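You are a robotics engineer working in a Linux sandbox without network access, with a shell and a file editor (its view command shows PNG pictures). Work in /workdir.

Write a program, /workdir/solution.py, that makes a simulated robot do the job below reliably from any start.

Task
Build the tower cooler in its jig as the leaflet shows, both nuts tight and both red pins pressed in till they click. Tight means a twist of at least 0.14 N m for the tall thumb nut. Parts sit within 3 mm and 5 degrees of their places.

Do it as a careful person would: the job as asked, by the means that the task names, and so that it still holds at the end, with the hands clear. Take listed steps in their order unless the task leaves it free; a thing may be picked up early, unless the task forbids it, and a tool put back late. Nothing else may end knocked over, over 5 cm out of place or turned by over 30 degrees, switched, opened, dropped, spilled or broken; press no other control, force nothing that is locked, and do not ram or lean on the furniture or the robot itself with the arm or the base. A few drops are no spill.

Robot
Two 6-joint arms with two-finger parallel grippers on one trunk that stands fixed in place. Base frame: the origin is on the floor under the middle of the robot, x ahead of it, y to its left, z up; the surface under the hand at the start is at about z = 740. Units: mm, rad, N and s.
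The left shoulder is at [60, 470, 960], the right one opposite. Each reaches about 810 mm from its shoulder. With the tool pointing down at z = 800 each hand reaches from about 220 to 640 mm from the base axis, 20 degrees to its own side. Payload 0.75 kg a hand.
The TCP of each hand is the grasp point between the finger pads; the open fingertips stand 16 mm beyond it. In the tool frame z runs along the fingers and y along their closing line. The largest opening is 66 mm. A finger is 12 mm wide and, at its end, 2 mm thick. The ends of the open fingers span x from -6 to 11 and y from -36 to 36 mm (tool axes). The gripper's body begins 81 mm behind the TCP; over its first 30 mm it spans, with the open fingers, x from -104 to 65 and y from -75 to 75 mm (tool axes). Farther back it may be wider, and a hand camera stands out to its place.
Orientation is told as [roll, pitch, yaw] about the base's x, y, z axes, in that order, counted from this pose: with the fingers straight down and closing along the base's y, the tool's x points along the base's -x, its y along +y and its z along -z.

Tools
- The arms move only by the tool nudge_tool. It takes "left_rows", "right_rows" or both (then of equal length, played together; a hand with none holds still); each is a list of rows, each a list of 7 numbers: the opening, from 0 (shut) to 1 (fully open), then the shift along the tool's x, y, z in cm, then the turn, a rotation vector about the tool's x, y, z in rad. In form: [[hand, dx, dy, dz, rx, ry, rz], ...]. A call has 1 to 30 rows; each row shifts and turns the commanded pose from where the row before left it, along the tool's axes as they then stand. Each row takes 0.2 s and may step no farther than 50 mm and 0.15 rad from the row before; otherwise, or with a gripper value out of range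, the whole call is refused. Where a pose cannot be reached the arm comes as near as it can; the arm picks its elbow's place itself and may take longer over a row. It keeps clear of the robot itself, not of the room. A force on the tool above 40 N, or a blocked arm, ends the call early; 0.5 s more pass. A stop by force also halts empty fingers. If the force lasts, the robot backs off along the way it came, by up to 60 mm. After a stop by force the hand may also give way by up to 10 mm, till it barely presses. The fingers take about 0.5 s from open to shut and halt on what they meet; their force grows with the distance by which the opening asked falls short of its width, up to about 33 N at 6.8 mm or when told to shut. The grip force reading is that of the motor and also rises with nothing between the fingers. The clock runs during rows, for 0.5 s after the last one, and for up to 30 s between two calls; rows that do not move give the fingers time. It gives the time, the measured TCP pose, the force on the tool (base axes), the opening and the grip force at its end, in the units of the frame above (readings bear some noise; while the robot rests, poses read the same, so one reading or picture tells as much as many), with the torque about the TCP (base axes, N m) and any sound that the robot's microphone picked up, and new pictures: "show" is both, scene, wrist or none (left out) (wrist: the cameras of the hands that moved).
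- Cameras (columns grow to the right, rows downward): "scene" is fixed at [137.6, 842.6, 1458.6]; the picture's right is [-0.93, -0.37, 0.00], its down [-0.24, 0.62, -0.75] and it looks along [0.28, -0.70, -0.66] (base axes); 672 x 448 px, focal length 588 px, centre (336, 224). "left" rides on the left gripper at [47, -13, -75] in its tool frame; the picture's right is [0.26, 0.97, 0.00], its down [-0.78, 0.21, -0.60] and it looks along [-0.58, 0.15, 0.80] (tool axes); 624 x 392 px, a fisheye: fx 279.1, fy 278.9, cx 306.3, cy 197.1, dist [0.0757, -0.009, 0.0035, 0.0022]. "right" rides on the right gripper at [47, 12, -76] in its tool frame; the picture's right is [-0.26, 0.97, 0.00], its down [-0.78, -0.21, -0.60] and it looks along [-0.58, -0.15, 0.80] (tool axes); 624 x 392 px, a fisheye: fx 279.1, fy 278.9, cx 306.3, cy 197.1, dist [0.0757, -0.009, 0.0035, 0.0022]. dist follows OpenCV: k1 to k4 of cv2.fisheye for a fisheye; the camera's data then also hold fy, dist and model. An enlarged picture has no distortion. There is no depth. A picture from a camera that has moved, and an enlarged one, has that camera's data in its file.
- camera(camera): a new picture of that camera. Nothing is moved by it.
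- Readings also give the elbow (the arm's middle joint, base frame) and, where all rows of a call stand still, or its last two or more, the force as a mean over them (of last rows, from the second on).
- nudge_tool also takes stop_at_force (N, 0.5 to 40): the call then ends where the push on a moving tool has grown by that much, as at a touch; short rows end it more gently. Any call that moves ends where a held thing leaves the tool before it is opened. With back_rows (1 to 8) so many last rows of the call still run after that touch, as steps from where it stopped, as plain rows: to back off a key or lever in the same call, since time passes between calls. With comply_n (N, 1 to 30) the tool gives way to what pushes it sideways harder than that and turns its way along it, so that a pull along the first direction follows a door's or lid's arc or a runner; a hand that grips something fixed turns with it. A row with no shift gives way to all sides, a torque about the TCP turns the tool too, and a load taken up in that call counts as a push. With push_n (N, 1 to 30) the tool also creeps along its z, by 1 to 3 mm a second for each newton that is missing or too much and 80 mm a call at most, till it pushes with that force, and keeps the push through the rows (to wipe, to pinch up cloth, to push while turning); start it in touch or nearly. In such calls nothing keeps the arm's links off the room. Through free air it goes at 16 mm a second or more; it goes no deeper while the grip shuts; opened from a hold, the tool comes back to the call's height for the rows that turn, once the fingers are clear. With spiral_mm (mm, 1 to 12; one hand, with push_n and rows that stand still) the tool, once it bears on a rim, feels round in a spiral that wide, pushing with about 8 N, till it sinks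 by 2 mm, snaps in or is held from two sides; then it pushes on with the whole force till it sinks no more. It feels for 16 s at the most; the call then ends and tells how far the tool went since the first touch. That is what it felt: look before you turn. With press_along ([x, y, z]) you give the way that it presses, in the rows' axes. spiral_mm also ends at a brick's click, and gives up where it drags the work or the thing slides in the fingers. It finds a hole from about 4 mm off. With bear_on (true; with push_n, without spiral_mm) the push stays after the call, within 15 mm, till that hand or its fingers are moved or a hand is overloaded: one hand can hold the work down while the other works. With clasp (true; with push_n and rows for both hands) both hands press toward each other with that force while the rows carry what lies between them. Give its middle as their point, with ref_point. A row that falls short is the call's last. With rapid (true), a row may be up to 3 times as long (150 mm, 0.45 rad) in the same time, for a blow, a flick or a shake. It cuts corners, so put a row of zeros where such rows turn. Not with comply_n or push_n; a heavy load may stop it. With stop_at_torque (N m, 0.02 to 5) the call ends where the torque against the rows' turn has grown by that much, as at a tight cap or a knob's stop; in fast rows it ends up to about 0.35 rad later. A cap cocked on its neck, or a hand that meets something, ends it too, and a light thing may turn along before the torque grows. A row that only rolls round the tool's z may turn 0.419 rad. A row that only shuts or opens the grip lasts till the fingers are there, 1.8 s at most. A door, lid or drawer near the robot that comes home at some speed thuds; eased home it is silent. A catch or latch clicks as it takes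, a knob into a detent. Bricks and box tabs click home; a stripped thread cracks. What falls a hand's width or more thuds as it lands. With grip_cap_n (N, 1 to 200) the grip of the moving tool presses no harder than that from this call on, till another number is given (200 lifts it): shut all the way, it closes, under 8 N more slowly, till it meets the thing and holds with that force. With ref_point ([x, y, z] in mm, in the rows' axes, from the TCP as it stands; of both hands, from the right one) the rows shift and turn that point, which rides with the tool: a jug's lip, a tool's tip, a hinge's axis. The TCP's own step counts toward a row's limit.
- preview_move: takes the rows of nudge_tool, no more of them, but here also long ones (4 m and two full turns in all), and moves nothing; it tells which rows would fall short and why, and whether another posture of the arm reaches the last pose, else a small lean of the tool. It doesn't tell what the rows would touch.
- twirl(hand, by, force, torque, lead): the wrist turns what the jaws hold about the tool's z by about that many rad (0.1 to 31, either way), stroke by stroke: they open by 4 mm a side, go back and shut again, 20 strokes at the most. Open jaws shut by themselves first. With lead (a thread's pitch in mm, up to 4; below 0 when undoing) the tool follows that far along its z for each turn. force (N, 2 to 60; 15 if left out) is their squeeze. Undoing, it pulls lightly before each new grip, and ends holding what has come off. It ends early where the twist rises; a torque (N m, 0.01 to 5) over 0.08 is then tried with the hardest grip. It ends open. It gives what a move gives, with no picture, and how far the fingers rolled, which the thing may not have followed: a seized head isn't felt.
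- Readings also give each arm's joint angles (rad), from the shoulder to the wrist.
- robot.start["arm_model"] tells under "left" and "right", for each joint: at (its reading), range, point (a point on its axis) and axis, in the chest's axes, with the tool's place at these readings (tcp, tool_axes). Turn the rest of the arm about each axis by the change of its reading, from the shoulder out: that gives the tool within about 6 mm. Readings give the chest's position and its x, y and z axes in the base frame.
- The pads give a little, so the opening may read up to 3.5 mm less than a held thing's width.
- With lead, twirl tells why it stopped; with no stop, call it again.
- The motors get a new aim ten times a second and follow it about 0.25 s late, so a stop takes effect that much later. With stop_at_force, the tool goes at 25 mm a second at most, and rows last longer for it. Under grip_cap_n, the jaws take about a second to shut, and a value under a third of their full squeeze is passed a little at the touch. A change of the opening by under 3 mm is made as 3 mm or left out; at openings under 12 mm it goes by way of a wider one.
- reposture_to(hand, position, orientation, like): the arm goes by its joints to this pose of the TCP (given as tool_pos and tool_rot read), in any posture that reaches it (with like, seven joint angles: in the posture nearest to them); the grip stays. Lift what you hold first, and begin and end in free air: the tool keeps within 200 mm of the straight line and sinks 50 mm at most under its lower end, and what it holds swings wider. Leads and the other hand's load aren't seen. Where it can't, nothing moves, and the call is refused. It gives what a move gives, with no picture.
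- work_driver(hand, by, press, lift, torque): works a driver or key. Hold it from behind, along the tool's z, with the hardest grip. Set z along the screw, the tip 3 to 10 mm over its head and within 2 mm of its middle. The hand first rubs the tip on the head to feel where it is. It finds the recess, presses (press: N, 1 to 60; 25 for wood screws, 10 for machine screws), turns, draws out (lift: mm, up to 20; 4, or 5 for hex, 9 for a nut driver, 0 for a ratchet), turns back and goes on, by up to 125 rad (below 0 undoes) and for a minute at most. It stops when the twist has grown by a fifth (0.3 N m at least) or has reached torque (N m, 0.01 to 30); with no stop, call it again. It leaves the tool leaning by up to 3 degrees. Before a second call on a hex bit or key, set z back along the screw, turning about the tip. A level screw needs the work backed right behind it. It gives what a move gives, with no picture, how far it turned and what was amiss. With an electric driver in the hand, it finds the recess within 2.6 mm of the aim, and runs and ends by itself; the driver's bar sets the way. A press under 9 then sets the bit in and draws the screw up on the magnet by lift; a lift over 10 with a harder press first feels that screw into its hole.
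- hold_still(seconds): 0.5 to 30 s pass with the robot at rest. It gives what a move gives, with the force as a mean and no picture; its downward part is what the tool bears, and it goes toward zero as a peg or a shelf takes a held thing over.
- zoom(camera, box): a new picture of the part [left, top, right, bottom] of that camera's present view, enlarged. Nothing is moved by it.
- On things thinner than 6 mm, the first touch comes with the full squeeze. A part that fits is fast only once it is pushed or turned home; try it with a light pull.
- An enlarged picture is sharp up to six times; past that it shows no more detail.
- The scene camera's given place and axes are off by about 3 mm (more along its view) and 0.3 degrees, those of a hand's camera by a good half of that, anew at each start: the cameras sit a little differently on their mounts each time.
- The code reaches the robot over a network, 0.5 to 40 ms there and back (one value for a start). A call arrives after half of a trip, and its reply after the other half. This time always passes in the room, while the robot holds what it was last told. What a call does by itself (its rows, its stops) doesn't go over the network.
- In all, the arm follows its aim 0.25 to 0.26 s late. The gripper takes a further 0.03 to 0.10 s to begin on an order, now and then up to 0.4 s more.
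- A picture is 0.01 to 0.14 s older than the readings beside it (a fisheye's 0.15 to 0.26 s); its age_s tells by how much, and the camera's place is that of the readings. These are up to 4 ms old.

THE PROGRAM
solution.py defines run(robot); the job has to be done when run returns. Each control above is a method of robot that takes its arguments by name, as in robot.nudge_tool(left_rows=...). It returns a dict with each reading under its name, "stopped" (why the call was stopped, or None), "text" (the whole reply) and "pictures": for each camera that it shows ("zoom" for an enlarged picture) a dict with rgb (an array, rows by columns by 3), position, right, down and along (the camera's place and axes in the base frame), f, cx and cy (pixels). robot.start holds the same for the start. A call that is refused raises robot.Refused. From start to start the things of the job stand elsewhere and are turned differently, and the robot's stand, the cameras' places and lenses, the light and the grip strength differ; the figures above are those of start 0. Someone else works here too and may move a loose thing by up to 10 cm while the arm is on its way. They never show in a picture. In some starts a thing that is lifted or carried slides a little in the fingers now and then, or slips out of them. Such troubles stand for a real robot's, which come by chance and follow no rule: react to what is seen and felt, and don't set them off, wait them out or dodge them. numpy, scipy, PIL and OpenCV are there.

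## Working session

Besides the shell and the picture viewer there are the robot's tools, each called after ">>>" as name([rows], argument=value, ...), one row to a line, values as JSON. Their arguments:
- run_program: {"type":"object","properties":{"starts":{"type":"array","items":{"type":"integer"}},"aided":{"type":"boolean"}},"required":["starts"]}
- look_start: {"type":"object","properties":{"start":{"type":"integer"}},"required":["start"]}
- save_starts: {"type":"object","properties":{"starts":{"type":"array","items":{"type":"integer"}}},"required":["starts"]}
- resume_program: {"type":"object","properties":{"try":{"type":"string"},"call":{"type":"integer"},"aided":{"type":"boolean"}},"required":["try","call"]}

Start 0 reads:
t: 0.0
left_tool_pos: [324.9, 141.3, 1037.9]
left_tool_rot: [0.011, 0.008, -0.002]
left_force: [-0.6, 0.9, 0.4]
left_torque: [-0.02, 0.0, 0.01]
left_width: 66.0
left_grasp_force: 0.1
left_joint angles: [0.892, 0.225, 0.0, 1.351, 0.0, 1.58, 0.89]
left_elbow: [137.9, 373.2, 1239.0]
right_tool_pos: [332.7, -121.2, 988.9]
right_tool_rot: [-0.01, 0.007, 0.002]
right_force: [0.0, -0.2, -0.1]
right_torque: [-0.02, 0.02, -0.02]
right_width: 66.0
right_grasp_force: 0.0
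right_joint angles: [0.908, 0.309, 0.0, 1.393, 0.0, 1.452, 0.906]
right_elbow: [150.9, -354.0, 1228.0]
chest position: [0.1, -0.0, 960.0]
chest axes: [[1.0, -0.0002, 0.0], [0.0002, 1.0, 0.0], [0.0, 0.0, 1.0]]
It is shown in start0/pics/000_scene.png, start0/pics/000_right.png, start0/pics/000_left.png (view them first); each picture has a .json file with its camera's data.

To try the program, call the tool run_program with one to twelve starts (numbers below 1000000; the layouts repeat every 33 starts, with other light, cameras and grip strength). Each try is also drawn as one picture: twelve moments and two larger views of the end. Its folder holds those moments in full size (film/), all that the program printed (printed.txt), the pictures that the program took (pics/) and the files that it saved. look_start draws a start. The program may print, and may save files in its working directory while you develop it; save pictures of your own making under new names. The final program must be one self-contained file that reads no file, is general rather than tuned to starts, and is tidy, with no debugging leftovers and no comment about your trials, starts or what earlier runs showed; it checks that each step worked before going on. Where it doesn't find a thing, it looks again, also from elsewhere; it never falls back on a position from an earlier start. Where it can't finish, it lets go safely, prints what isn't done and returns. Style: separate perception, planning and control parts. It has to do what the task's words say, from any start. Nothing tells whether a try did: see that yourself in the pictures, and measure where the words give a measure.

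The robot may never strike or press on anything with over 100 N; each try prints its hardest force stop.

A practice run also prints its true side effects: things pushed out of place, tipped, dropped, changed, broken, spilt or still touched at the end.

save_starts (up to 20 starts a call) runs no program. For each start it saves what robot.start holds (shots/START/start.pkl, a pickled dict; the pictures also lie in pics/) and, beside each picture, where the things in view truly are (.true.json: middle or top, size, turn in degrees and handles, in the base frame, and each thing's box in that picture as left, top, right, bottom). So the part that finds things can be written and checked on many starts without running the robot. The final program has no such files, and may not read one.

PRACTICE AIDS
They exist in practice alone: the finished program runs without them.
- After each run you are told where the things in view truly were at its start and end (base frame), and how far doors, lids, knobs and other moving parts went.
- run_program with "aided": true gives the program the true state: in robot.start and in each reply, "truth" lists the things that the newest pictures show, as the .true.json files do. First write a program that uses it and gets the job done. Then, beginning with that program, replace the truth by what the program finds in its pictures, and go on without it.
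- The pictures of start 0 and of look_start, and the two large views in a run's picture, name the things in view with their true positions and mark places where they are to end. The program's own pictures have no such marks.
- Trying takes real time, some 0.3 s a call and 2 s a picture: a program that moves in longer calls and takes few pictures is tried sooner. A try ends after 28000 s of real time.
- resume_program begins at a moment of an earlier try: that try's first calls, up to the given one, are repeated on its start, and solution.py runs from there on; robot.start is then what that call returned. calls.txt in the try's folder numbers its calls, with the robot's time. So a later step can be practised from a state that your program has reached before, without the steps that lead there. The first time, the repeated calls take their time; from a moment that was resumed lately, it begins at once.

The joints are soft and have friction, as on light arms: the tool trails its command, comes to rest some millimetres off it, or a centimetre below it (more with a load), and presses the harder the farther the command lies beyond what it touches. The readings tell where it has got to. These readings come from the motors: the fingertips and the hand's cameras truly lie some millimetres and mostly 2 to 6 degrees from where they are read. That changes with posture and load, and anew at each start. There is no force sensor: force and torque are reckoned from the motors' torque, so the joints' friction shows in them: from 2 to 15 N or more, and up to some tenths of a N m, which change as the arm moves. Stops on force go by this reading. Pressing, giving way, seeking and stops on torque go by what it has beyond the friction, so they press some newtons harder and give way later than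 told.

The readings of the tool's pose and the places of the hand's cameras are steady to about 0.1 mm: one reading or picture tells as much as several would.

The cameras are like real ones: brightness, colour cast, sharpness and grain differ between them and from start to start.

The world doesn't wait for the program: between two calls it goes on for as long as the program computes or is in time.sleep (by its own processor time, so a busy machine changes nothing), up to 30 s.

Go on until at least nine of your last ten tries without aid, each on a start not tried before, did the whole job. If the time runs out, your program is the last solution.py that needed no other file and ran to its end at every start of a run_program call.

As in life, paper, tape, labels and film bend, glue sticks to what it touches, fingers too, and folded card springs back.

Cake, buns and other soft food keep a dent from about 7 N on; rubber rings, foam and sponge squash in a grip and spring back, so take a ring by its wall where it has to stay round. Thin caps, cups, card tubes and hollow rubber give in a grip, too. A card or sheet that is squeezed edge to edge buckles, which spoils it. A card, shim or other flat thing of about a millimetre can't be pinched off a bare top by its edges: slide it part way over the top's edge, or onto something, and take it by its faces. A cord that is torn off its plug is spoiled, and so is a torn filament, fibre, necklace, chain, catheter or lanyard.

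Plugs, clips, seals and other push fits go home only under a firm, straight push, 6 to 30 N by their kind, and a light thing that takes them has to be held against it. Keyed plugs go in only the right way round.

```bash
cd /workdir; ls -laR . | head -50; cat start0/pics/*.json; nproc; free -g; python3 -c "import cv2,numpy,scipy;print(cv2.__version__,numpy.__version__,scipy.__version__)"; pip list 2>/dev/null
```

```text
.:
total 16
drwxr-xr-x  4 agent agent 4096 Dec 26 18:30 .
drwxr-xr-x 22 root  root  4096 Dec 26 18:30 ..
drwxr-xr-x  2 agent agent 4096 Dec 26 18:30 pics
drwxr-xr-x  3 agent agent 4096 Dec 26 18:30 start0

./pics:
total 8
drwxr-xr-x 2 agent agent 4096 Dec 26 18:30 .
drwxr-xr-x 4 agent agent 4096 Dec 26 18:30 ..

./start0:
total 12
drwxr-xr-x 3 agent agent 4096 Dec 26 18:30 .
drwxr-xr-x 4 agent agent 4096 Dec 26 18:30 ..
drwxr-xr-x 2 agent agent 4096 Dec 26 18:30 pics

./start0/pics:
total 1180
drwxr-xr-x 2 agent agent   4096 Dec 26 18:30 .
drwxr-xr-x 3 agent agent   4096 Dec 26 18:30 ..
-rw-r--r-- 1 agent agent    266 Jan  1  1970 000_left.json
-rw-r--r-- 1 agent agent 332860 Jan  1  1970 000_left.png
-rw-r--r-- 1 agent agent    274 Jan  1  1970 000_right.json
-rw-r--r-- 1 agent agent 360846 Jan  1  1970 000_right.png
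-rw-r--r-- 1 agent agent    196 Jan  1  1970 000_scene.json
-rw-r--r-- 1 agent agent 484303 Jan  1  1970 000_scene.png
{"position": [278.7, 128.1, 1113.3], "right": [-0.256, 0.9666, 0.013], "down": [0.7801, 0.1986, 0.5934], "along": [0.571, 0.162, -0.8049], "f": 279.1, "cx": 306.3, "cy": 197.1, "fy": 278.9, "dist": [0.0757, -0.009, 0.0035, 0.0022], "model": "fisheye", "age_s": 0.25}{"position": [286.4, -108.3, 1063.8], "right": [0.2533, 0.9673, -0.0114], "down": [0.7799, -0.1972, 0.5941], "along": [0.5724, -0.1595, -0.8043], "f": 279.1, "cx": 306.3, "cy": 197.1, "fy": 278.9, "dist": [0.0757, -0.009, 0.0035, 0.0022], "model": "fisheye", "age_s": 0.161}{"position": [137.6, 842.6, 1458.6], "right": [-0.9294, -0.369, 0.0], "down": [-0.2443, 0.6154, -0.7494], "along": [0.2765, -0.6965, -0.6621], "f": 587.6, "cx": 336.0, "cy": 224.0, "age_s": 0.075}2
               total        used        free      shared  buff/cache   available
Mem:               3           0           3           0           0           3
Swap:              0           0           0
4.12.0 2.3.5 1.16.1
```

View /workdir/start0/pics/000_scene.png

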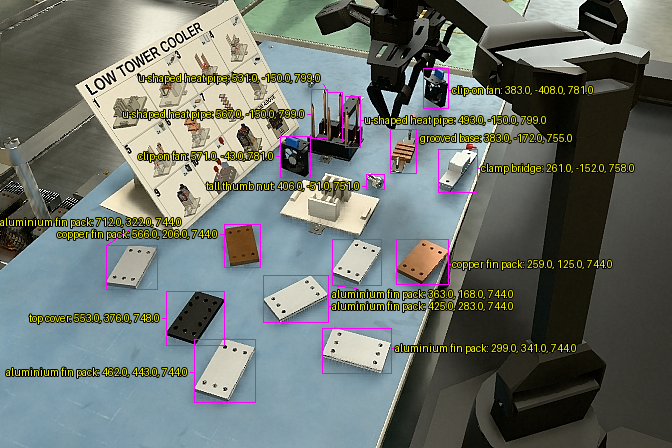

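View /workdir/start0/pics/000_right.png

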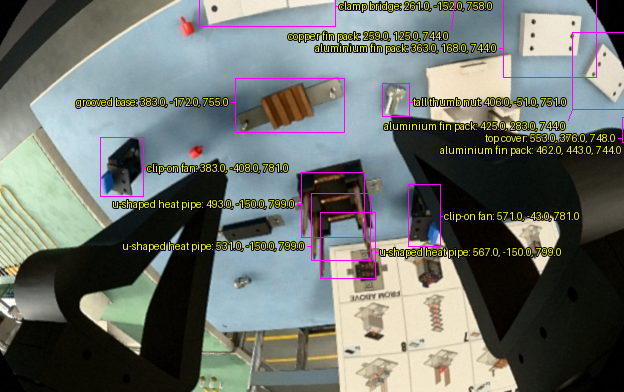

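View /workdir/start0/pics/000_left.png

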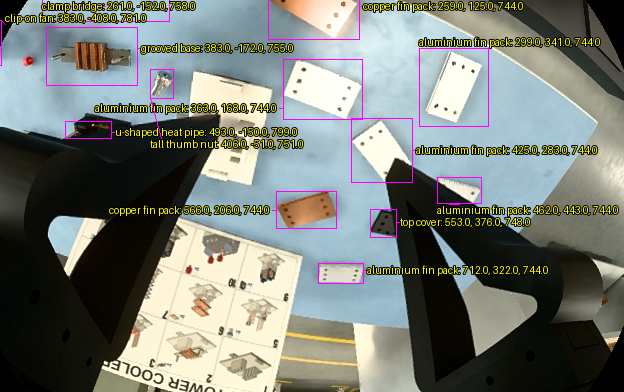

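>>> save_starts(starts=[0,1,2,3,4,5,6,7,8,9,10,11,12,13,14,15,16,17,18,19])

```text
shots/0: start.pkl, pics/000_scene.true.json, pics/000_right.true.json, pics/000_left.true.json
shots/1: start.pkl, pics/000_scene.true.json, pics/000_right.true.json, pics/000_left.true.json
shots/2: start.pkl, pics/000_scene.true.json, pics/000_right.true.json, pics/000_left.true.json
shots/3: start.pkl, pics/000_scene.true.json, pics/000_right.true.json, pics/000_left.true.json
shots/4: start.pkl, pics/000_scene.true.json, pics/000_right.true.json, pics/000_left.true.json
shots/5: start.pkl, pics/000_scene.true.json, pics/000_right.true.json, pics/000_left.true.json
shots/6: start.pkl, pics/000_scene.true.json, pics/000_right.true.json, pics/000_left.true.json
shots/7: start.pkl, pics/000_scene.true.json, pics/000_right.true.json, pics/000_left.true.json
shots/8: start.pkl, pics/000_scene.true.json, pics/000_right.true.json, pics/000_left.true.json
shots/9: start.pkl, pics/000_scene.true.json, pics/000_right.true.json, pics/000_left.true.json
shots/10: start.pkl, pics/000_scene.true.json, pics/000_right.true.json, pics/000_left.true.json
shots/11: start.pkl, pics/000_scene.true.json, pics/000_right.true.json, pics/000_left.true.json
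shots/12: start.pkl, pics/000_scene.true.json, pics/000_right.true.json, pics/000_left.true.json
shots/13: start.pkl, pics/000_scene.true.json, pics/000_right.true.json, pics/000_left.true.json
shots/14: start.pkl, pics/000_scene.true.json, pics/000_right.true.json, pics/000_left.true.json
shots/15: start.pkl, pics/000_scene.true.json, pics/000_right.true.json, pics/000_left.true.json
shots/16: start.pkl, pics/000_scene.true.json, pics/000_right.true.json, pics/000_left.true.json
shots/17: start.pkl, pics/000_scene.true.json, pics/000_right.true.json, pics/000_left.true.json
shots/18: start.pkl, pics/000_scene.true.json, pics/000_right.true.json, pics/000_left.true.json
shots/19: start.pkl, pics/000_scene.true.json, pics/000_right.true.json, pics/000_left.true.json
```

```bash
cd /workdir; cat > solution.py <<'EOF'
import numpy as np, pickle
from PIL import Image
def run(robot):
    print(robot.start.keys())
    print(robot.start['text'])
    print([m for m in dir(robot)])
    print(robot.start['arm_model'])
    boxes=[[70,0,310,230],[90,50,190,150],[150,20,250,120],[190,0,290,100],[110,100,210,200],[170,70,270,170],[220,50,320,150],[140,140,240,230],[270,160,390,240],[290,80,380,165],[370,110,490,200],[400,50,490,120]]
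    for i,b in enumerate(boxes):
        r=robot.zoom(camera='scene',box=b)
        p=r['pictures']['zoom']
        print({k:(v if k!='rgb' else v.shape) for k,v in p.items()})
        Image.fromarray(p['rgb']).save(f'z{i}.png')
    print(r['text'])
EOF
```

```text
(no output)
```

>>> run_program(starts=[0], aided=true)

```text
start 0: the program ran to its end; ended at 2 s after 12 calls; force stops 0; side effects: none; picture: runs/002_start0/film.png
truly, at the start (base frame, mm): grooved base middle [383.0, -172.0, 755.0], turned -176.0 degrees; u-shaped heat pipe middle [493.0, -150.0, 799.0], turned -90.0 degrees; u-shaped heat pipe middle [531.0, -150.0, 799.0], turned -90.0 degrees; u-shaped heat pipe middle [567.0, -150.0, 799.0], turned -90.0 degrees; clamp bridge middle [261.0, -152.0, 758.0], turned -10.0 degrees; copper fin pack middle [566.0, 206.0, 744.0], turned 126.0 degrees; copper fin pack middle [259.0, 125.0, 744.0], turned 76.0 degrees; aluminium fin pack middle [462.0, 443.0, 744.0], turned -86.0 degrees; aluminium fin pack middle [363.0, 168.0, 744.0], turned -95.0 degrees; aluminium fin pack middle [299.0, 341.0, 744.0], turned -177.0 degrees; aluminium fin pack middle [425.0, 283.0, 744.0], turned 57.0 degrees; aluminium fin pack middle [712.0, 322.0, 744.0], turned 103.0 degrees; top cover middle [553.0, 376.0, 748.0], turned -88.0 degrees; clip-on fan middle [383.0, -408.0, 781.0], turned -33.0 degrees; clip-on fan middle [571.0, -43.0, 781.0], turned 170.0 degrees; tall thumb nut middle [406.0, -51.0, 751.0], turned -26.0 degrees
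truly, at the end (base frame, mm): grooved base middle [383.0, -172.0, 755.0], turned -176.0 degrees; u-shaped heat pipe middle [493.0, -150.0, 799.0], turned -90.0 degrees; u-shaped heat pipe middle [531.0, -150.0, 799.0], turned -90.0 degrees; u-shaped heat pipe middle [567.0, -150.0, 799.0], turned -90.0 degrees; clamp bridge middle [261.0, -152.0, 758.0], turned -10.0 degrees; copper fin pack middle [566.0, 206.0, 744.0], turned 126.0 degrees; copper fin pack middle [259.0, 125.0, 744.0], turned 76.0 degrees; aluminium fin pack middle [462.0, 443.0, 744.0], turned -86.0 degrees; aluminium fin pack middle [363.0, 168.0, 744.0], turned -95.0 degrees; aluminium fin pack middle [299.0, 341.0, 744.0], turned -177.0 degrees; aluminium fin pack middle [425.0, 283.0, 744.0], turned 57.0 degrees; aluminium fin pack middle [712.0, 322.0, 744.0], turned 103.0 degrees; top cover middle [553.0, 376.0, 748.0], turned -88.0 degrees; clip-on fan middle [383.0, -408.0, 781.0], turned -33.0 degrees; clip-on fan middle [571.0, -43.0, 781.0], turned 170.0 degrees; tall thumb nut middle [406.0, -51.0, 751.0], turned -26.0 degrees
54, -0.7494]), 'along': array([ 0.2765, -0.6965, -0.6621]), 'f': 2632.2, 'cx': 945.3, 'cy': 913.9, 'age_s': 0.083, 'rgb': (448, 672, 3)}
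{'position': array([ 137.6,  842.6, 1458.6]), 'right': array([-0.9294, -0.369 ,  0.    ]), 'down': array([-0.2443,  0.6154, -0.7494]), 'along': array([ 0.2765, -0.6965, -0.6621]), 'f': 2632.2, 'cx': 766.1, 'cy': 1003.5, 'age_s': 0.044, 'rgb': (448, 672, 3)}
{'position': array([ 137.6,  842.6, 1458.6]), 'right': array([-0.9294, -0.369 ,  0.    ]), 'down': array([-0.2443,  0.6154, -0.7494]), 'along': array([ 0.2765, -0.6965, -0.6621]), 'f': 2632.2, 'cx': 1124.5, 'cy': 555.5, 'age_s': 0.045, 'rgb': (448, 672, 3)}
{'position': array([ 137.6,  842.6, 1458.6]), 'right': array([-0.9294, -0.369 ,  0.    ]), 'down': array([-0.2443,  0.6154, -0.7494]), 'along': array([ 0.2765, -0.6965, -0.6621]), 'f': 2632.2, 'cx': 855.7, 'cy': 689.9, 'age_s': 0.062, 'rgb': (448, 672, 3)}
{'position': array([ 137.6,  842.6, 1458.6]), 'right': array([-0.9294, -0.369 ,  0.    ]), 'down': array([-0.2443,  0.6154, -0.7494]), 'along': array([ 0.2765, -0.6965, -0.6621]), 'f': 2632.2, 'cx': 631.7, 'cy': 779.5, 'age_s': 0.043, 'rgb': (448, 672, 3)}
{'position': array([ 137.6,  842.6, 1458.6]), 'right': array([-0.9294, -0.369 ,  0.    ]), 'down': array([-0.2443,  0.6154, -0.7494]), 'along': array([ 0.2765, -0.6965, -0.6621]), 'f': 2924.7, 'cx': 1062.8, 'cy': 418.1, 'age_s': 0.07, 'rgb': (448, 672, 3)}
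{'position': array([ 137.6,  842.6, 1458.6]), 'right': array([-0.9294, -0.369 ,  0.    ]), 'down': array([-0.2443,  0.6154, -0.7494]), 'along': array([ 0.2765, -0.6965, -0.6621]), 'f': 3290.3, 'cx': 369.6, 'cy': 358.4, 'age_s': 0.097, 'rgb': (448, 672, 3)}
{'position': array([ 137.6,  842.6, 1458.6]), 'right': array([-0.9294, -0.369 ,  0.    ]), 'down': array([-0.2443,  0.6154, -0.7494]), 'along': array([ 0.2765, -0.6965, -0.6621]), 'f': 3096.8, 'cx': 341.3, 'cy': 759.0, 'age_s': 0.078, 'rgb': (448, 672, 3)}
{'position': array([ 137.6,  842.6, 1458.6]), 'right': array([-0.9294, -0.369 ,  0.    ]), 'down': array([-0.2443,  0.6154, -0.7494]), 'along': array([ 0.2765, -0.6965, -0.6621]), 'f': 2924.7, 'cx': -131.9, 'cy': 567.5, 'age_s': 0.069, 'rgb': (448, 672, 3)}
{'position': array([ 137.6,  842.6, 1458.6]), 'right': array([-0.9294, -0.369 ,  0.    ]), 'down': array([-0.2443,  0.6154, -0.7494]), 'along': array([ 0.2765, -0.6965, -0.6621]), 'f': 3760.3, 'cx': -361.6, 'cy': 1113.6, 'age_s': 0.06, 'rgb': (448, 672, 3)}
6.40 times; it has an f, cx and cy of its own
```

```bash
cd /workdir; ls -R runs | head -70; head -c 5000 runs/002_start0/printed.txt; cat shots/0/pics/000_scene.true.json
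```

```text
runs:
002_start0

runs/002_start0:
calls.txt
film
film.png
pics
printed.txt
solution.py
z0.png
z1.png
z10.png
z11.png
z2.png
z3.png
z4.png
z5.png
z6.png
z7.png
z8.png
z9.png

runs/002_start0/film:
00_0s.png
01_0s.png
02_0s.png
03_0s.png
04_0s.png
05_0s.png
06_2s.png
07_2s.png
08_2s.png
09_2s.png
10_2s.png
11_2s.png

runs/002_start0/pics:
000_left.json
000_left.png
000_right.json
000_right.png
000_scene.json
000_scene.png
001_zoom.json
001_zoom.png
002_zoom.json
002_zoom.png
003_zoom.json
003_zoom.png
004_zoom.json
004_zoom.png
005_zoom.json
005_zoom.png
006_zoom.json
006_zoom.png
007_zoom.json
007_zoom.png
008_zoom.json
008_zoom.png
009_zoom.json
009_zoom.png
010_zoom.json
010_zoom.png
011_zoom.json
011_zoom.png
012_zoom.json
012_zoom.png
dict_keys(['stopped', 'text', 't', 'left_tool_pos', 'left_tool_rot', 'left_force', 'left_torque', 'left_width', 'left_grasp_force', 'left_joint angles', 'left_elbow', 'right_tool_pos', 'right_tool_rot', 'right_force', 'right_torque', 'right_width', 'right_grasp_force', 'right_joint angles', 'right_elbow', 'chest position', 'chest axes', 'truth', 'pictures', 'arm_model'])
t: 0.0
left_tool_pos: [324.9, 141.3, 1037.9]
left_tool_rot: [0.011, 0.008, -0.002]
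left_force: [-0.6, 0.9, 0.4]
left_torque: [-0.02, 0.0, 0.01]
left_width: 66.0
left_grasp_force: 0.1
left_joint angles: [0.892, 0.225, 0.0, 1.351, 0.0, 1.58, 0.89]
left_elbow: [137.9, 373.2, 1239.0]
right_tool_pos: [332.7, -121.2, 988.9]
right_tool_rot: [-0.01, 0.007, 0.002]
right_force: [0.0, -0.2, -0.1]
right_torque: [-0.02, 0.02, -0.02]
right_width: 66.0
right_grasp_force: 0.0
right_joint angles: [0.908, 0.309, 0.0, 1.393, 0.0, 1.452, 0.906]
right_elbow: [150.9, -354.0, 1228.0]
chest position: [0.1, -0.0, 960.0]
chest axes: [[1.0, -0.0002, 0.0], [0.0002, 1.0, 0.0], [0.0, 0.0, 1.0]]
['Refused', '__class__', '__delattr__', '__dict__', '__dir__', '__doc__', '__eq__', '__firstlineno__', '__format__', '__ge__', '__getattr__', '__getattribute__', '__getstate__', '__gt__', '__hash__', '__init__', '__init_subclass__', '__le__', '__lt__', '__module__', '__ne__', '__new__', '__reduce__', '__reduce_ex__', '__repr__', '__setattr__', '__sizeof__', '__static_attributes__', '__str__', '__subclasshook__', '__weakref__', '_answer', '_n', 'start']
{'left': {'at': [0.89256, 0.22497, 0.00017, 1.35071, -0.00017, 1.58005, 0.89082], 'range': [[-3.05433, 3.05433], [-1.81514, 1.22173], [0.0, 0.0], [0.03491, 3.10669], [-3.05433, 3.05433], [-1.8326, 2.19911], [-3.05433, 3.05433]], 'point': [[60.0, 470.0, -48.0], [60.0, 470.0, 0.0], [60.0, 470.0, 0.0], [138.4, 372.7, 279.2], [263.9, 216.9, 278.2], [326.6, 139.1, 277.7], [325.7, 140.3, 172.9]], 'axis': [[0.0, 0.0, -1.0], [0.7787, 0.6274, 0.0], [0.0, 0.0, 0.0], [0.7787, 0.6274, 0.0], [-0.6274, 0.7787, 0.005], [0.7787, 0.6274, 0.0002], [0.0088, -0.0113, 0.9999]], 'slides': [False, False, False, False, False, False, False], 'tcp': [325.0, 141.3, 77.9], 'tool_axes': [[-1.0, 0.0009, 0.008], [0.0009, 0.9999, 0.0113], [-0.008, 0.0113, -0.9999]]}, 'right':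 {'at': [0.90792, 0.3084, 0.0, 1.39347, -0.00035, 1.45211, 0.90513], 'range': [[-3.05433, 3.05433], [-1.81514, 1.22173], [0.0, 0.0], [0.03491, 3.10669], [-3.05433, 3.05433], [-1.8326, 2.19911], [-3.05433, 3.05433]], 'point': [[60.0, -470.0, -48.1], [60.0, -470.0, 0.0], [60.0, -470.0, 0.0], [151.0, -353.5, 267.8], [273.0, -197.2, 241.6], [334.0, -119.1, 228.6], [333.2, -120.1, 123.8]], 'axis': [[0.0, 0.0, 1.0], [-0.7882, 0.6154, 0.0], [0.0, 0.0, 0.0], [-0.7882, 0.6154, 0.0], [0.6102, 0.7814, -0.1307], [-0.7882, 0.6154, -0.0003], [-0.0074, -0.01, -0.9999]], 'slides': [False, False, False, False, False, False, False], 'tcp': [332.6, -121.1, 28.8], 'tool_axes': [[-1.0, -0.0019, 0.0066], [-0.002, 0.9999, -0.01], [-0.0066, -0.01, -0.9999]]}}
{'position': array([ 137.6,  842.6, 1458.6]), 'right': array([-0.9294, -0.369 ,  0.    ]), 'down': array([-0.2443,  0.6154, -0.7494]), 'along': array([ 0.2765, -0.6965, -0.6621]), 'f': 1144.5, 'cx': 620.4, 'cy': 436.3, 'age_s': 0.105, 'rgb': (448, 672, 3)}
{'position': array([ 137.6,  842.6, 1458.6]), 'right': array([-0.9294, -0.369 ,  0.    ]), 'down': array([-0.2443,  0.6154, -0.7494]), 'along': array([ 0.2765, -0.6965, -0.6621]), 'f': 2632.2, 'cx': 1214.1, 'cy': 779.5, 'age_s': 0.066, 'rgb': (448, 672, 3)}
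{'position': array([ 137.6,  842.6, 1458.6]), 'right': array([-0.9294, -0.369 ,  0.    ]), 'down': array([-0.2443,  0.6154, -0.7494]), 'along': array([ 0.2765, -0.6965, -0.6621]), 'f': 2632.2, 'cx': 945.3, 'cy': 913.9, 'age_s': 0.083, 'rgb': (448, 672, 3)}
{'position': array([ 137.6,  842.6, 1458.6]), 'right': array([-0.9294, -0.369 ,  0.    ]), 'down': array([-0.2443,  0.6154, -0.7494]), 'along': array([ 0.2765, -0.6965, -0.6621]), 'f': 2632.2, 'cx': 766.1, 'cy': 1003.5, 'age_s': 0.044, 'rgb': (448, 672, 3)}
{'position': array([ 137.6,  842.6, 1458.6]), 'right': array([-0.9294, -0.369 ,  0.    ]), 'down': array([-0.2443,  0.6154, -0.7494]), 'along': array([ 0.2765, -0.6965, -0.6621]), 'f': 2632.2, 'cx': 1124.5, 'cy': 555.5, 'age_s': 0.045, 'rgb': (448, 672, 3)}
{'position': array([ 137.6,  842.6, 1458.6]), 'right': array([-0.9294, -0.369 ,  0.    ]), 'down': array([-0.2443,  0.6154, -0.7494]), 'along': array([ 0.2765, -0.6965, -0.6621]), 'f': 2632.2, 'cx': 855.7, 'cy': 689.9, 'age_s': 0.062, 'rgb': (448, 672, 3)}
{'position': array([ 137.6,  842.6, 1458.6]), 'right': array([-0.9294, -0.369 ,  0.    ]), 'down': array([-0.2443,  0.6154, -0.7494]), 'along': array([ 0.2765, -0.6965, -0.6621]), 'f': 2632.2, 'cx': 631.7, 'cy': 779.5, 'age_s': 0.043, 'rgb': (448, 672, 3)}
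{'position': array([ 137.6,  842.6, 1458.6]), 'right': array([-0.9294, -0.369 ,  0.    ]), 'down': array([-0.2443,  0.6154, -0.7494]), 'along': array([ 0.2765, -0.6965, -0.6621]), 'f': 2924.7, {"time_s": 0.0, "things": [{"name": "grooved base", "centre": [383.0, -172.0, 755.0], "size": [40.0, 132.0, 31.0], "yaw": -176.0, "tilt": 0, "foot_top_z": [740.0, 771.0], "box": [390, 129, 416, 173]}, {"name": "u-shaped heat pipe", "centre": [493.0, -150.0, 799.0], "size": [72.0, 6.0, 109.0], "yaw": -90.0, "tilt": 1, "foot_top_z": [744.0, 853.0], "box": [345, 96, 360, 147]}, {"name": "u-shaped heat pipe", "centre": [531.0, -150.0, 799.0], "size": [72.0, 6.0, 109.0], "yaw": -90.0, "tilt": 1, "foot_top_z": [744.0, 853.0], "box": [327, 92, 342, 141]}, {"name": "u-shaped heat pipe", "centre": [567.0, -150.0, 799.0], "size": [72.0, 6.0, 109.0], "yaw": -90.0, "tilt": 1, "foot_top_z": [744.0, 853.0], "box": [311, 89, 327, 138]}, {"name": "clamp bridge", "centre": [261.0, -152.0, 758.0], "size": [30.0, 132.0, 36.0], "yaw": -10.0, "tilt": 0, "foot_top_z": [740.0, 776.0], "box": [438, 149, 477, 192]}, {"name": "copper fin pack", "centre": [566.0, 206.0, 744.0], "size": [90.0, 50.0, 9.0], "yaw": 126.0, "tilt": 0, "foot_top_z": [740.0, 749.0], "box": [224, 224, 260, 267]}, {"name": "copper fin pack", "centre": [259.0, 125.0, 744.0], "size": [90.0, 50.0, 9.0], "yaw": 76.0, "tilt": 0, "foot_top_z": [740.0, 749.0], "box": [396, 239, 448, 284]}, {"name": "aluminium fin pack", "centre": [462.0, 443.0, 744.0], "size": [90.0, 50.0, 9.0], "yaw": -86.0, "tilt": 0, "foot_top_z": [740.0, 749.0], "box": [194, 339, 255, 402]}, {"name": "aluminium fin pack", "centre": [363.0, 168.0, 744.0], "size": [90.0, 50.0, 9.0], "yaw": -95.0, "tilt": 0, "foot_top_z": [740.0, 749.0], "box": [332, 239, 381, 285]}, {"name":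 "aluminium fin pack", "centre": [299.0, 341.0, 744.0], "size": [90.0, 50.0, 9.0], "yaw": -177.0, "tilt": 0, "foot_top_z": [740.0, 749.0], "box": [322, 328, 391, 373]}, {"name": "aluminium fin pack", "centre": [425.0, 283.0, 744.0], "size": [90.0, 50.0, 9.0], "yaw": 57.0, "tilt": 0, "foot_top_z": [740.0, 749.0], "box": [263, 275, 328, 322]}, {"name": "aluminium fin pack", "centre": [712.0, 322.0, 744.0], "size": [90.0, 50.0, 9.0], "yaw": 103.0, "tilt": 0, "foot_top_z": [740.0, 749.0], "box": [106, 245, 157, 289]}, {"name": "top cover", "centre": [553.0, 376.0, 748.0], "size": [90.0, 50.0, 16.0], "yaw": -88.0, "tilt": 0, "foot_top_z": [740.0, 756.0], "box": [166, 291, 224, 345]}, {"name": "clip-on fan", "centre": [383.0, -408.0, 781.0], "size": [60.0, 33.0, 82.0], "yaw": -33.0, "tilt": 0, "foot_top_z": [740.0, 822.0], "box": [423, 68, 448, 108]}, {"name": "clip-on fan", "centre": [571.0, -43.0, 781.0], "size": [60.0, 33.0, 82.0], "yaw": 170.0, "tilt": 0, "foot_top_z": [740.0, 822.0], "box": [280, 136, 310, 177]}, {"name": "tall thumb nut", "centre": [406.0, -51.0, 751.0], "size": [22.0, 22.0, 33.0], "yaw": -26.0, "tilt": 90, "foot_top_z": [740.0, 762.0], "box": [366, 174, 384, 189]}]}
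```

View /workdir/runs/002_start0/z0.png

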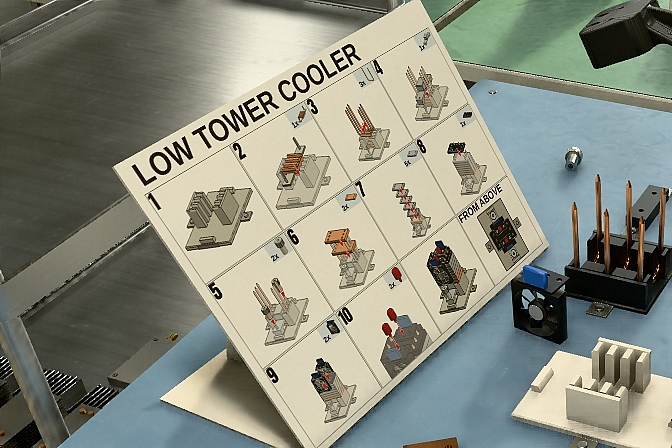

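View /workdir/runs/002_start0/z1.png

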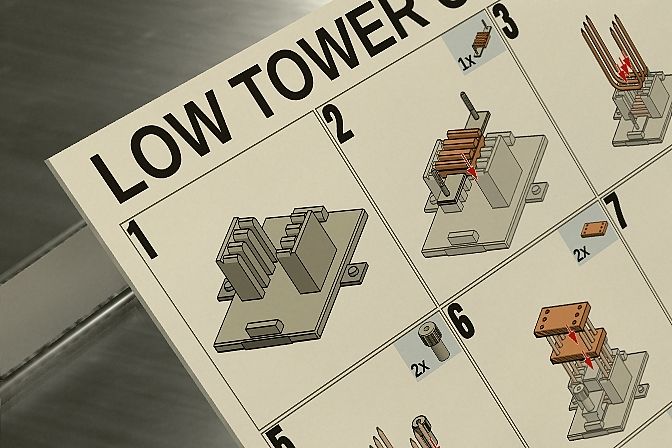

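View /workdir/runs/002_start0/z8.png

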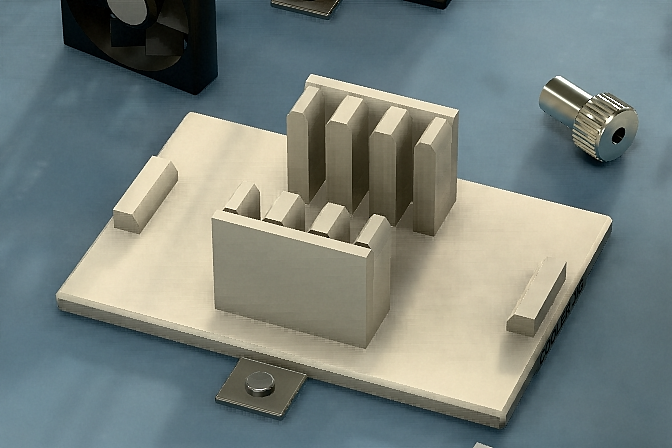

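View /workdir/runs/002_start0/film.png

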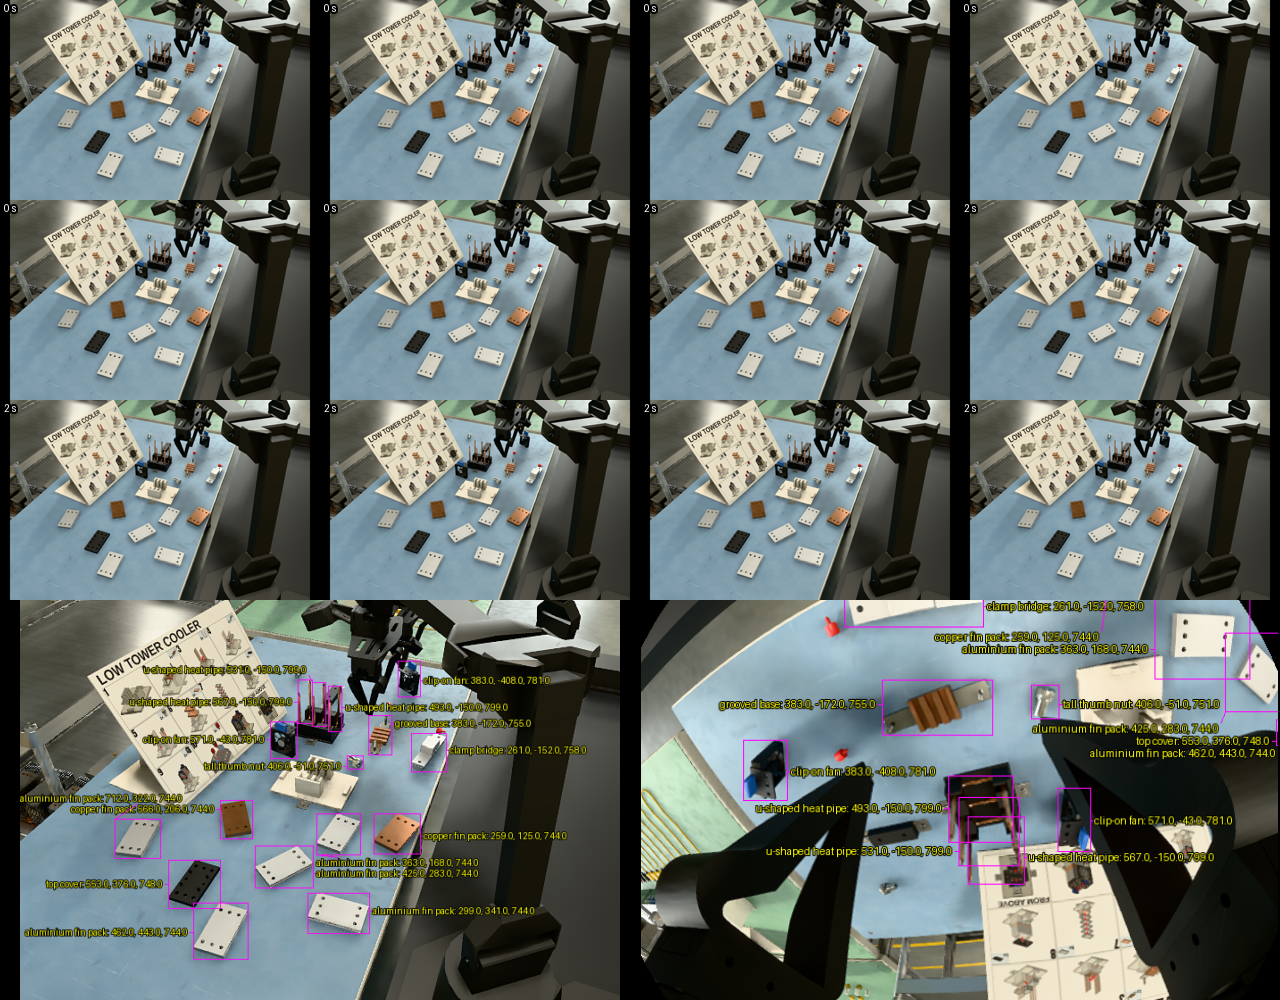

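```bash
cd /workdir; cat > solution.py <<'EOF'
import numpy as np, pickle
from PIL import Image
def run(robot):
    out=[]
    for y in range(0,440,70):
        for x in range(50,500,105):
            b=[x,min(y,448-74),x+111,min(y,448-74)+74]
            r=robot.zoom(camera='scene',box=b)
            out.append(r['pictures']['zoom'])
    pickle.dump((robot.start['pictures']['scene'],out),open('zs.pkl','wb'))
EOF
```

```text
(no output)
```

>>> run_program(starts=[0], aided=true)

```text
start 0: the program ran to its end; ended at 1 s after 35 calls; force stops 0; side effects: none; picture: runs/003_start0/film.png
truly, at the start (base frame, mm): grooved base middle [383.0, -172.0, 755.0], turned -176.0 degrees; u-shaped heat pipe middle [493.0, -150.0, 799.0], turned -90.0 degrees; u-shaped heat pipe middle [531.0, -150.0, 799.0], turned -90.0 degrees; u-shaped heat pipe middle [567.0, -150.0, 799.0], turned -90.0 degrees; clamp bridge middle [261.0, -152.0, 758.0], turned -10.0 degrees; copper fin pack middle [566.0, 206.0, 744.0], turned 126.0 degrees; copper fin pack middle [259.0, 125.0, 744.0], turned 76.0 degrees; aluminium fin pack middle [462.0, 443.0, 744.0], turned -86.0 degrees; aluminium fin pack middle [363.0, 168.0, 744.0], turned -95.0 degrees; aluminium fin pack middle [299.0, 341.0, 744.0], turned -177.0 degrees; aluminium fin pack middle [425.0, 283.0, 744.0], turned 57.0 degrees; aluminium fin pack middle [712.0, 322.0, 744.0], turned 103.0 degrees; top cover middle [553.0, 376.0, 748.0], turned -88.0 degrees; clip-on fan middle [383.0, -408.0, 781.0], turned -33.0 degrees; clip-on fan middle [571.0, -43.0, 781.0], turned 170.0 degrees; tall thumb nut middle [406.0, -51.0, 751.0], turned -26.0 degrees
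truly, at the end (base frame, mm): grooved base middle [383.0, -172.0, 755.0], turned -176.0 degrees; u-shaped heat pipe middle [493.0, -150.0, 799.0], turned -90.0 degrees; u-shaped heat pipe middle [531.0, -150.0, 799.0], turned -90.0 degrees; u-shaped heat pipe middle [567.0, -150.0, 799.0], turned -90.0 degrees; clamp bridge middle [261.0, -152.0, 758.0], turned -10.0 degrees; copper fin pack middle [566.0, 206.0, 744.0], turned 126.0 degrees; copper fin pack middle [259.0, 125.0, 744.0], turned 76.0 degrees; aluminium fin pack middle [462.0, 443.0, 744.0], turned -86.0 degrees; aluminium fin pack middle [363.0, 168.0, 744.0], turned -95.0 degrees; aluminium fin pack middle [299.0, 341.0, 744.0], turned -177.0 degrees; aluminium fin pack middle [425.0, 283.0, 744.0], turned 57.0 degrees; aluminium fin pack middle [712.0, 322.0, 744.0], turned 103.0 degrees; top cover middle [553.0, 376.0, 748.0], turned -88.0 degrees; clip-on fan middle [383.0, -408.0, 781.0], turned -33.0 degrees; clip-on fan middle [571.0, -43.0, 781.0], turned 170.0 degrees; tall thumb nut middle [406.0, -51.0, 751.0], turned -26.0 degrees
```

```bash
cd /workdir; mkdir -p dev v; cat > dev/stitch.py <<'EOF'
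import pickle, numpy as np, cv2
s,zs=pickle.load(open('runs/003_start0/zs.pkl','rb'))
K=6
big=np.zeros((448*K,672*K,3),np.uint8)
for z in zs:
    a=K*s['f']/z['f']
    M=np.array([[a,0,K*s['cx']-a*z['cx']],[0,a,K*s['cy']-a*z['cy']]])
    w=cv2.warpAffine(z['rgb'],M,(672*K,448*K),flags=cv2.INTER_CUBIC)
    m=cv2.warpAffine(np.ones((448,672),np.uint8),M,(672*K,448*K),flags=cv2.INTER_NEAREST)
    m=cv2.erode(m,np.ones((5,5)))
    big[m>0]=w[m>0]
cv2.imwrite('v/big0.png',big[...,::-1])
# leaflet corners in z0 (f 1144.5, cx 620.4, cy 436.3)
def t(p): return [(p[0]-620.4)/1144.5*s['f']*K+336*K,(p[1]-436.3)/1144.5*s['f']*K+224*K]
src=np.float32([t((113,166)),t((412,-3)),t((550,245)),t((312,462))])
H=cv2.getPerspectiveTransform(src,np.float32([[0,0],[2000,0],[2000,1800],[0,1800]]))
L=cv2.warpPerspective(big,H,(2000,1800),flags=cv2.INTER_CUBIC)
cv2.imwrite('v/leaf.png',L[...,::-1])
cv2.imwrite('v/leaf1.png',L[200:780,:,::-1])
cv2.imwrite('v/leaf2.png',L[700:1280,:,::-1])
cv2.imwrite('v/leaf3.png',L[1200:1800,:,::-1])
cv2.imwrite('v/parts.png',big[250:1500,1600:3000,::-1])
EOF
python3 dev/stitch.py
```

```text
(no output)
```

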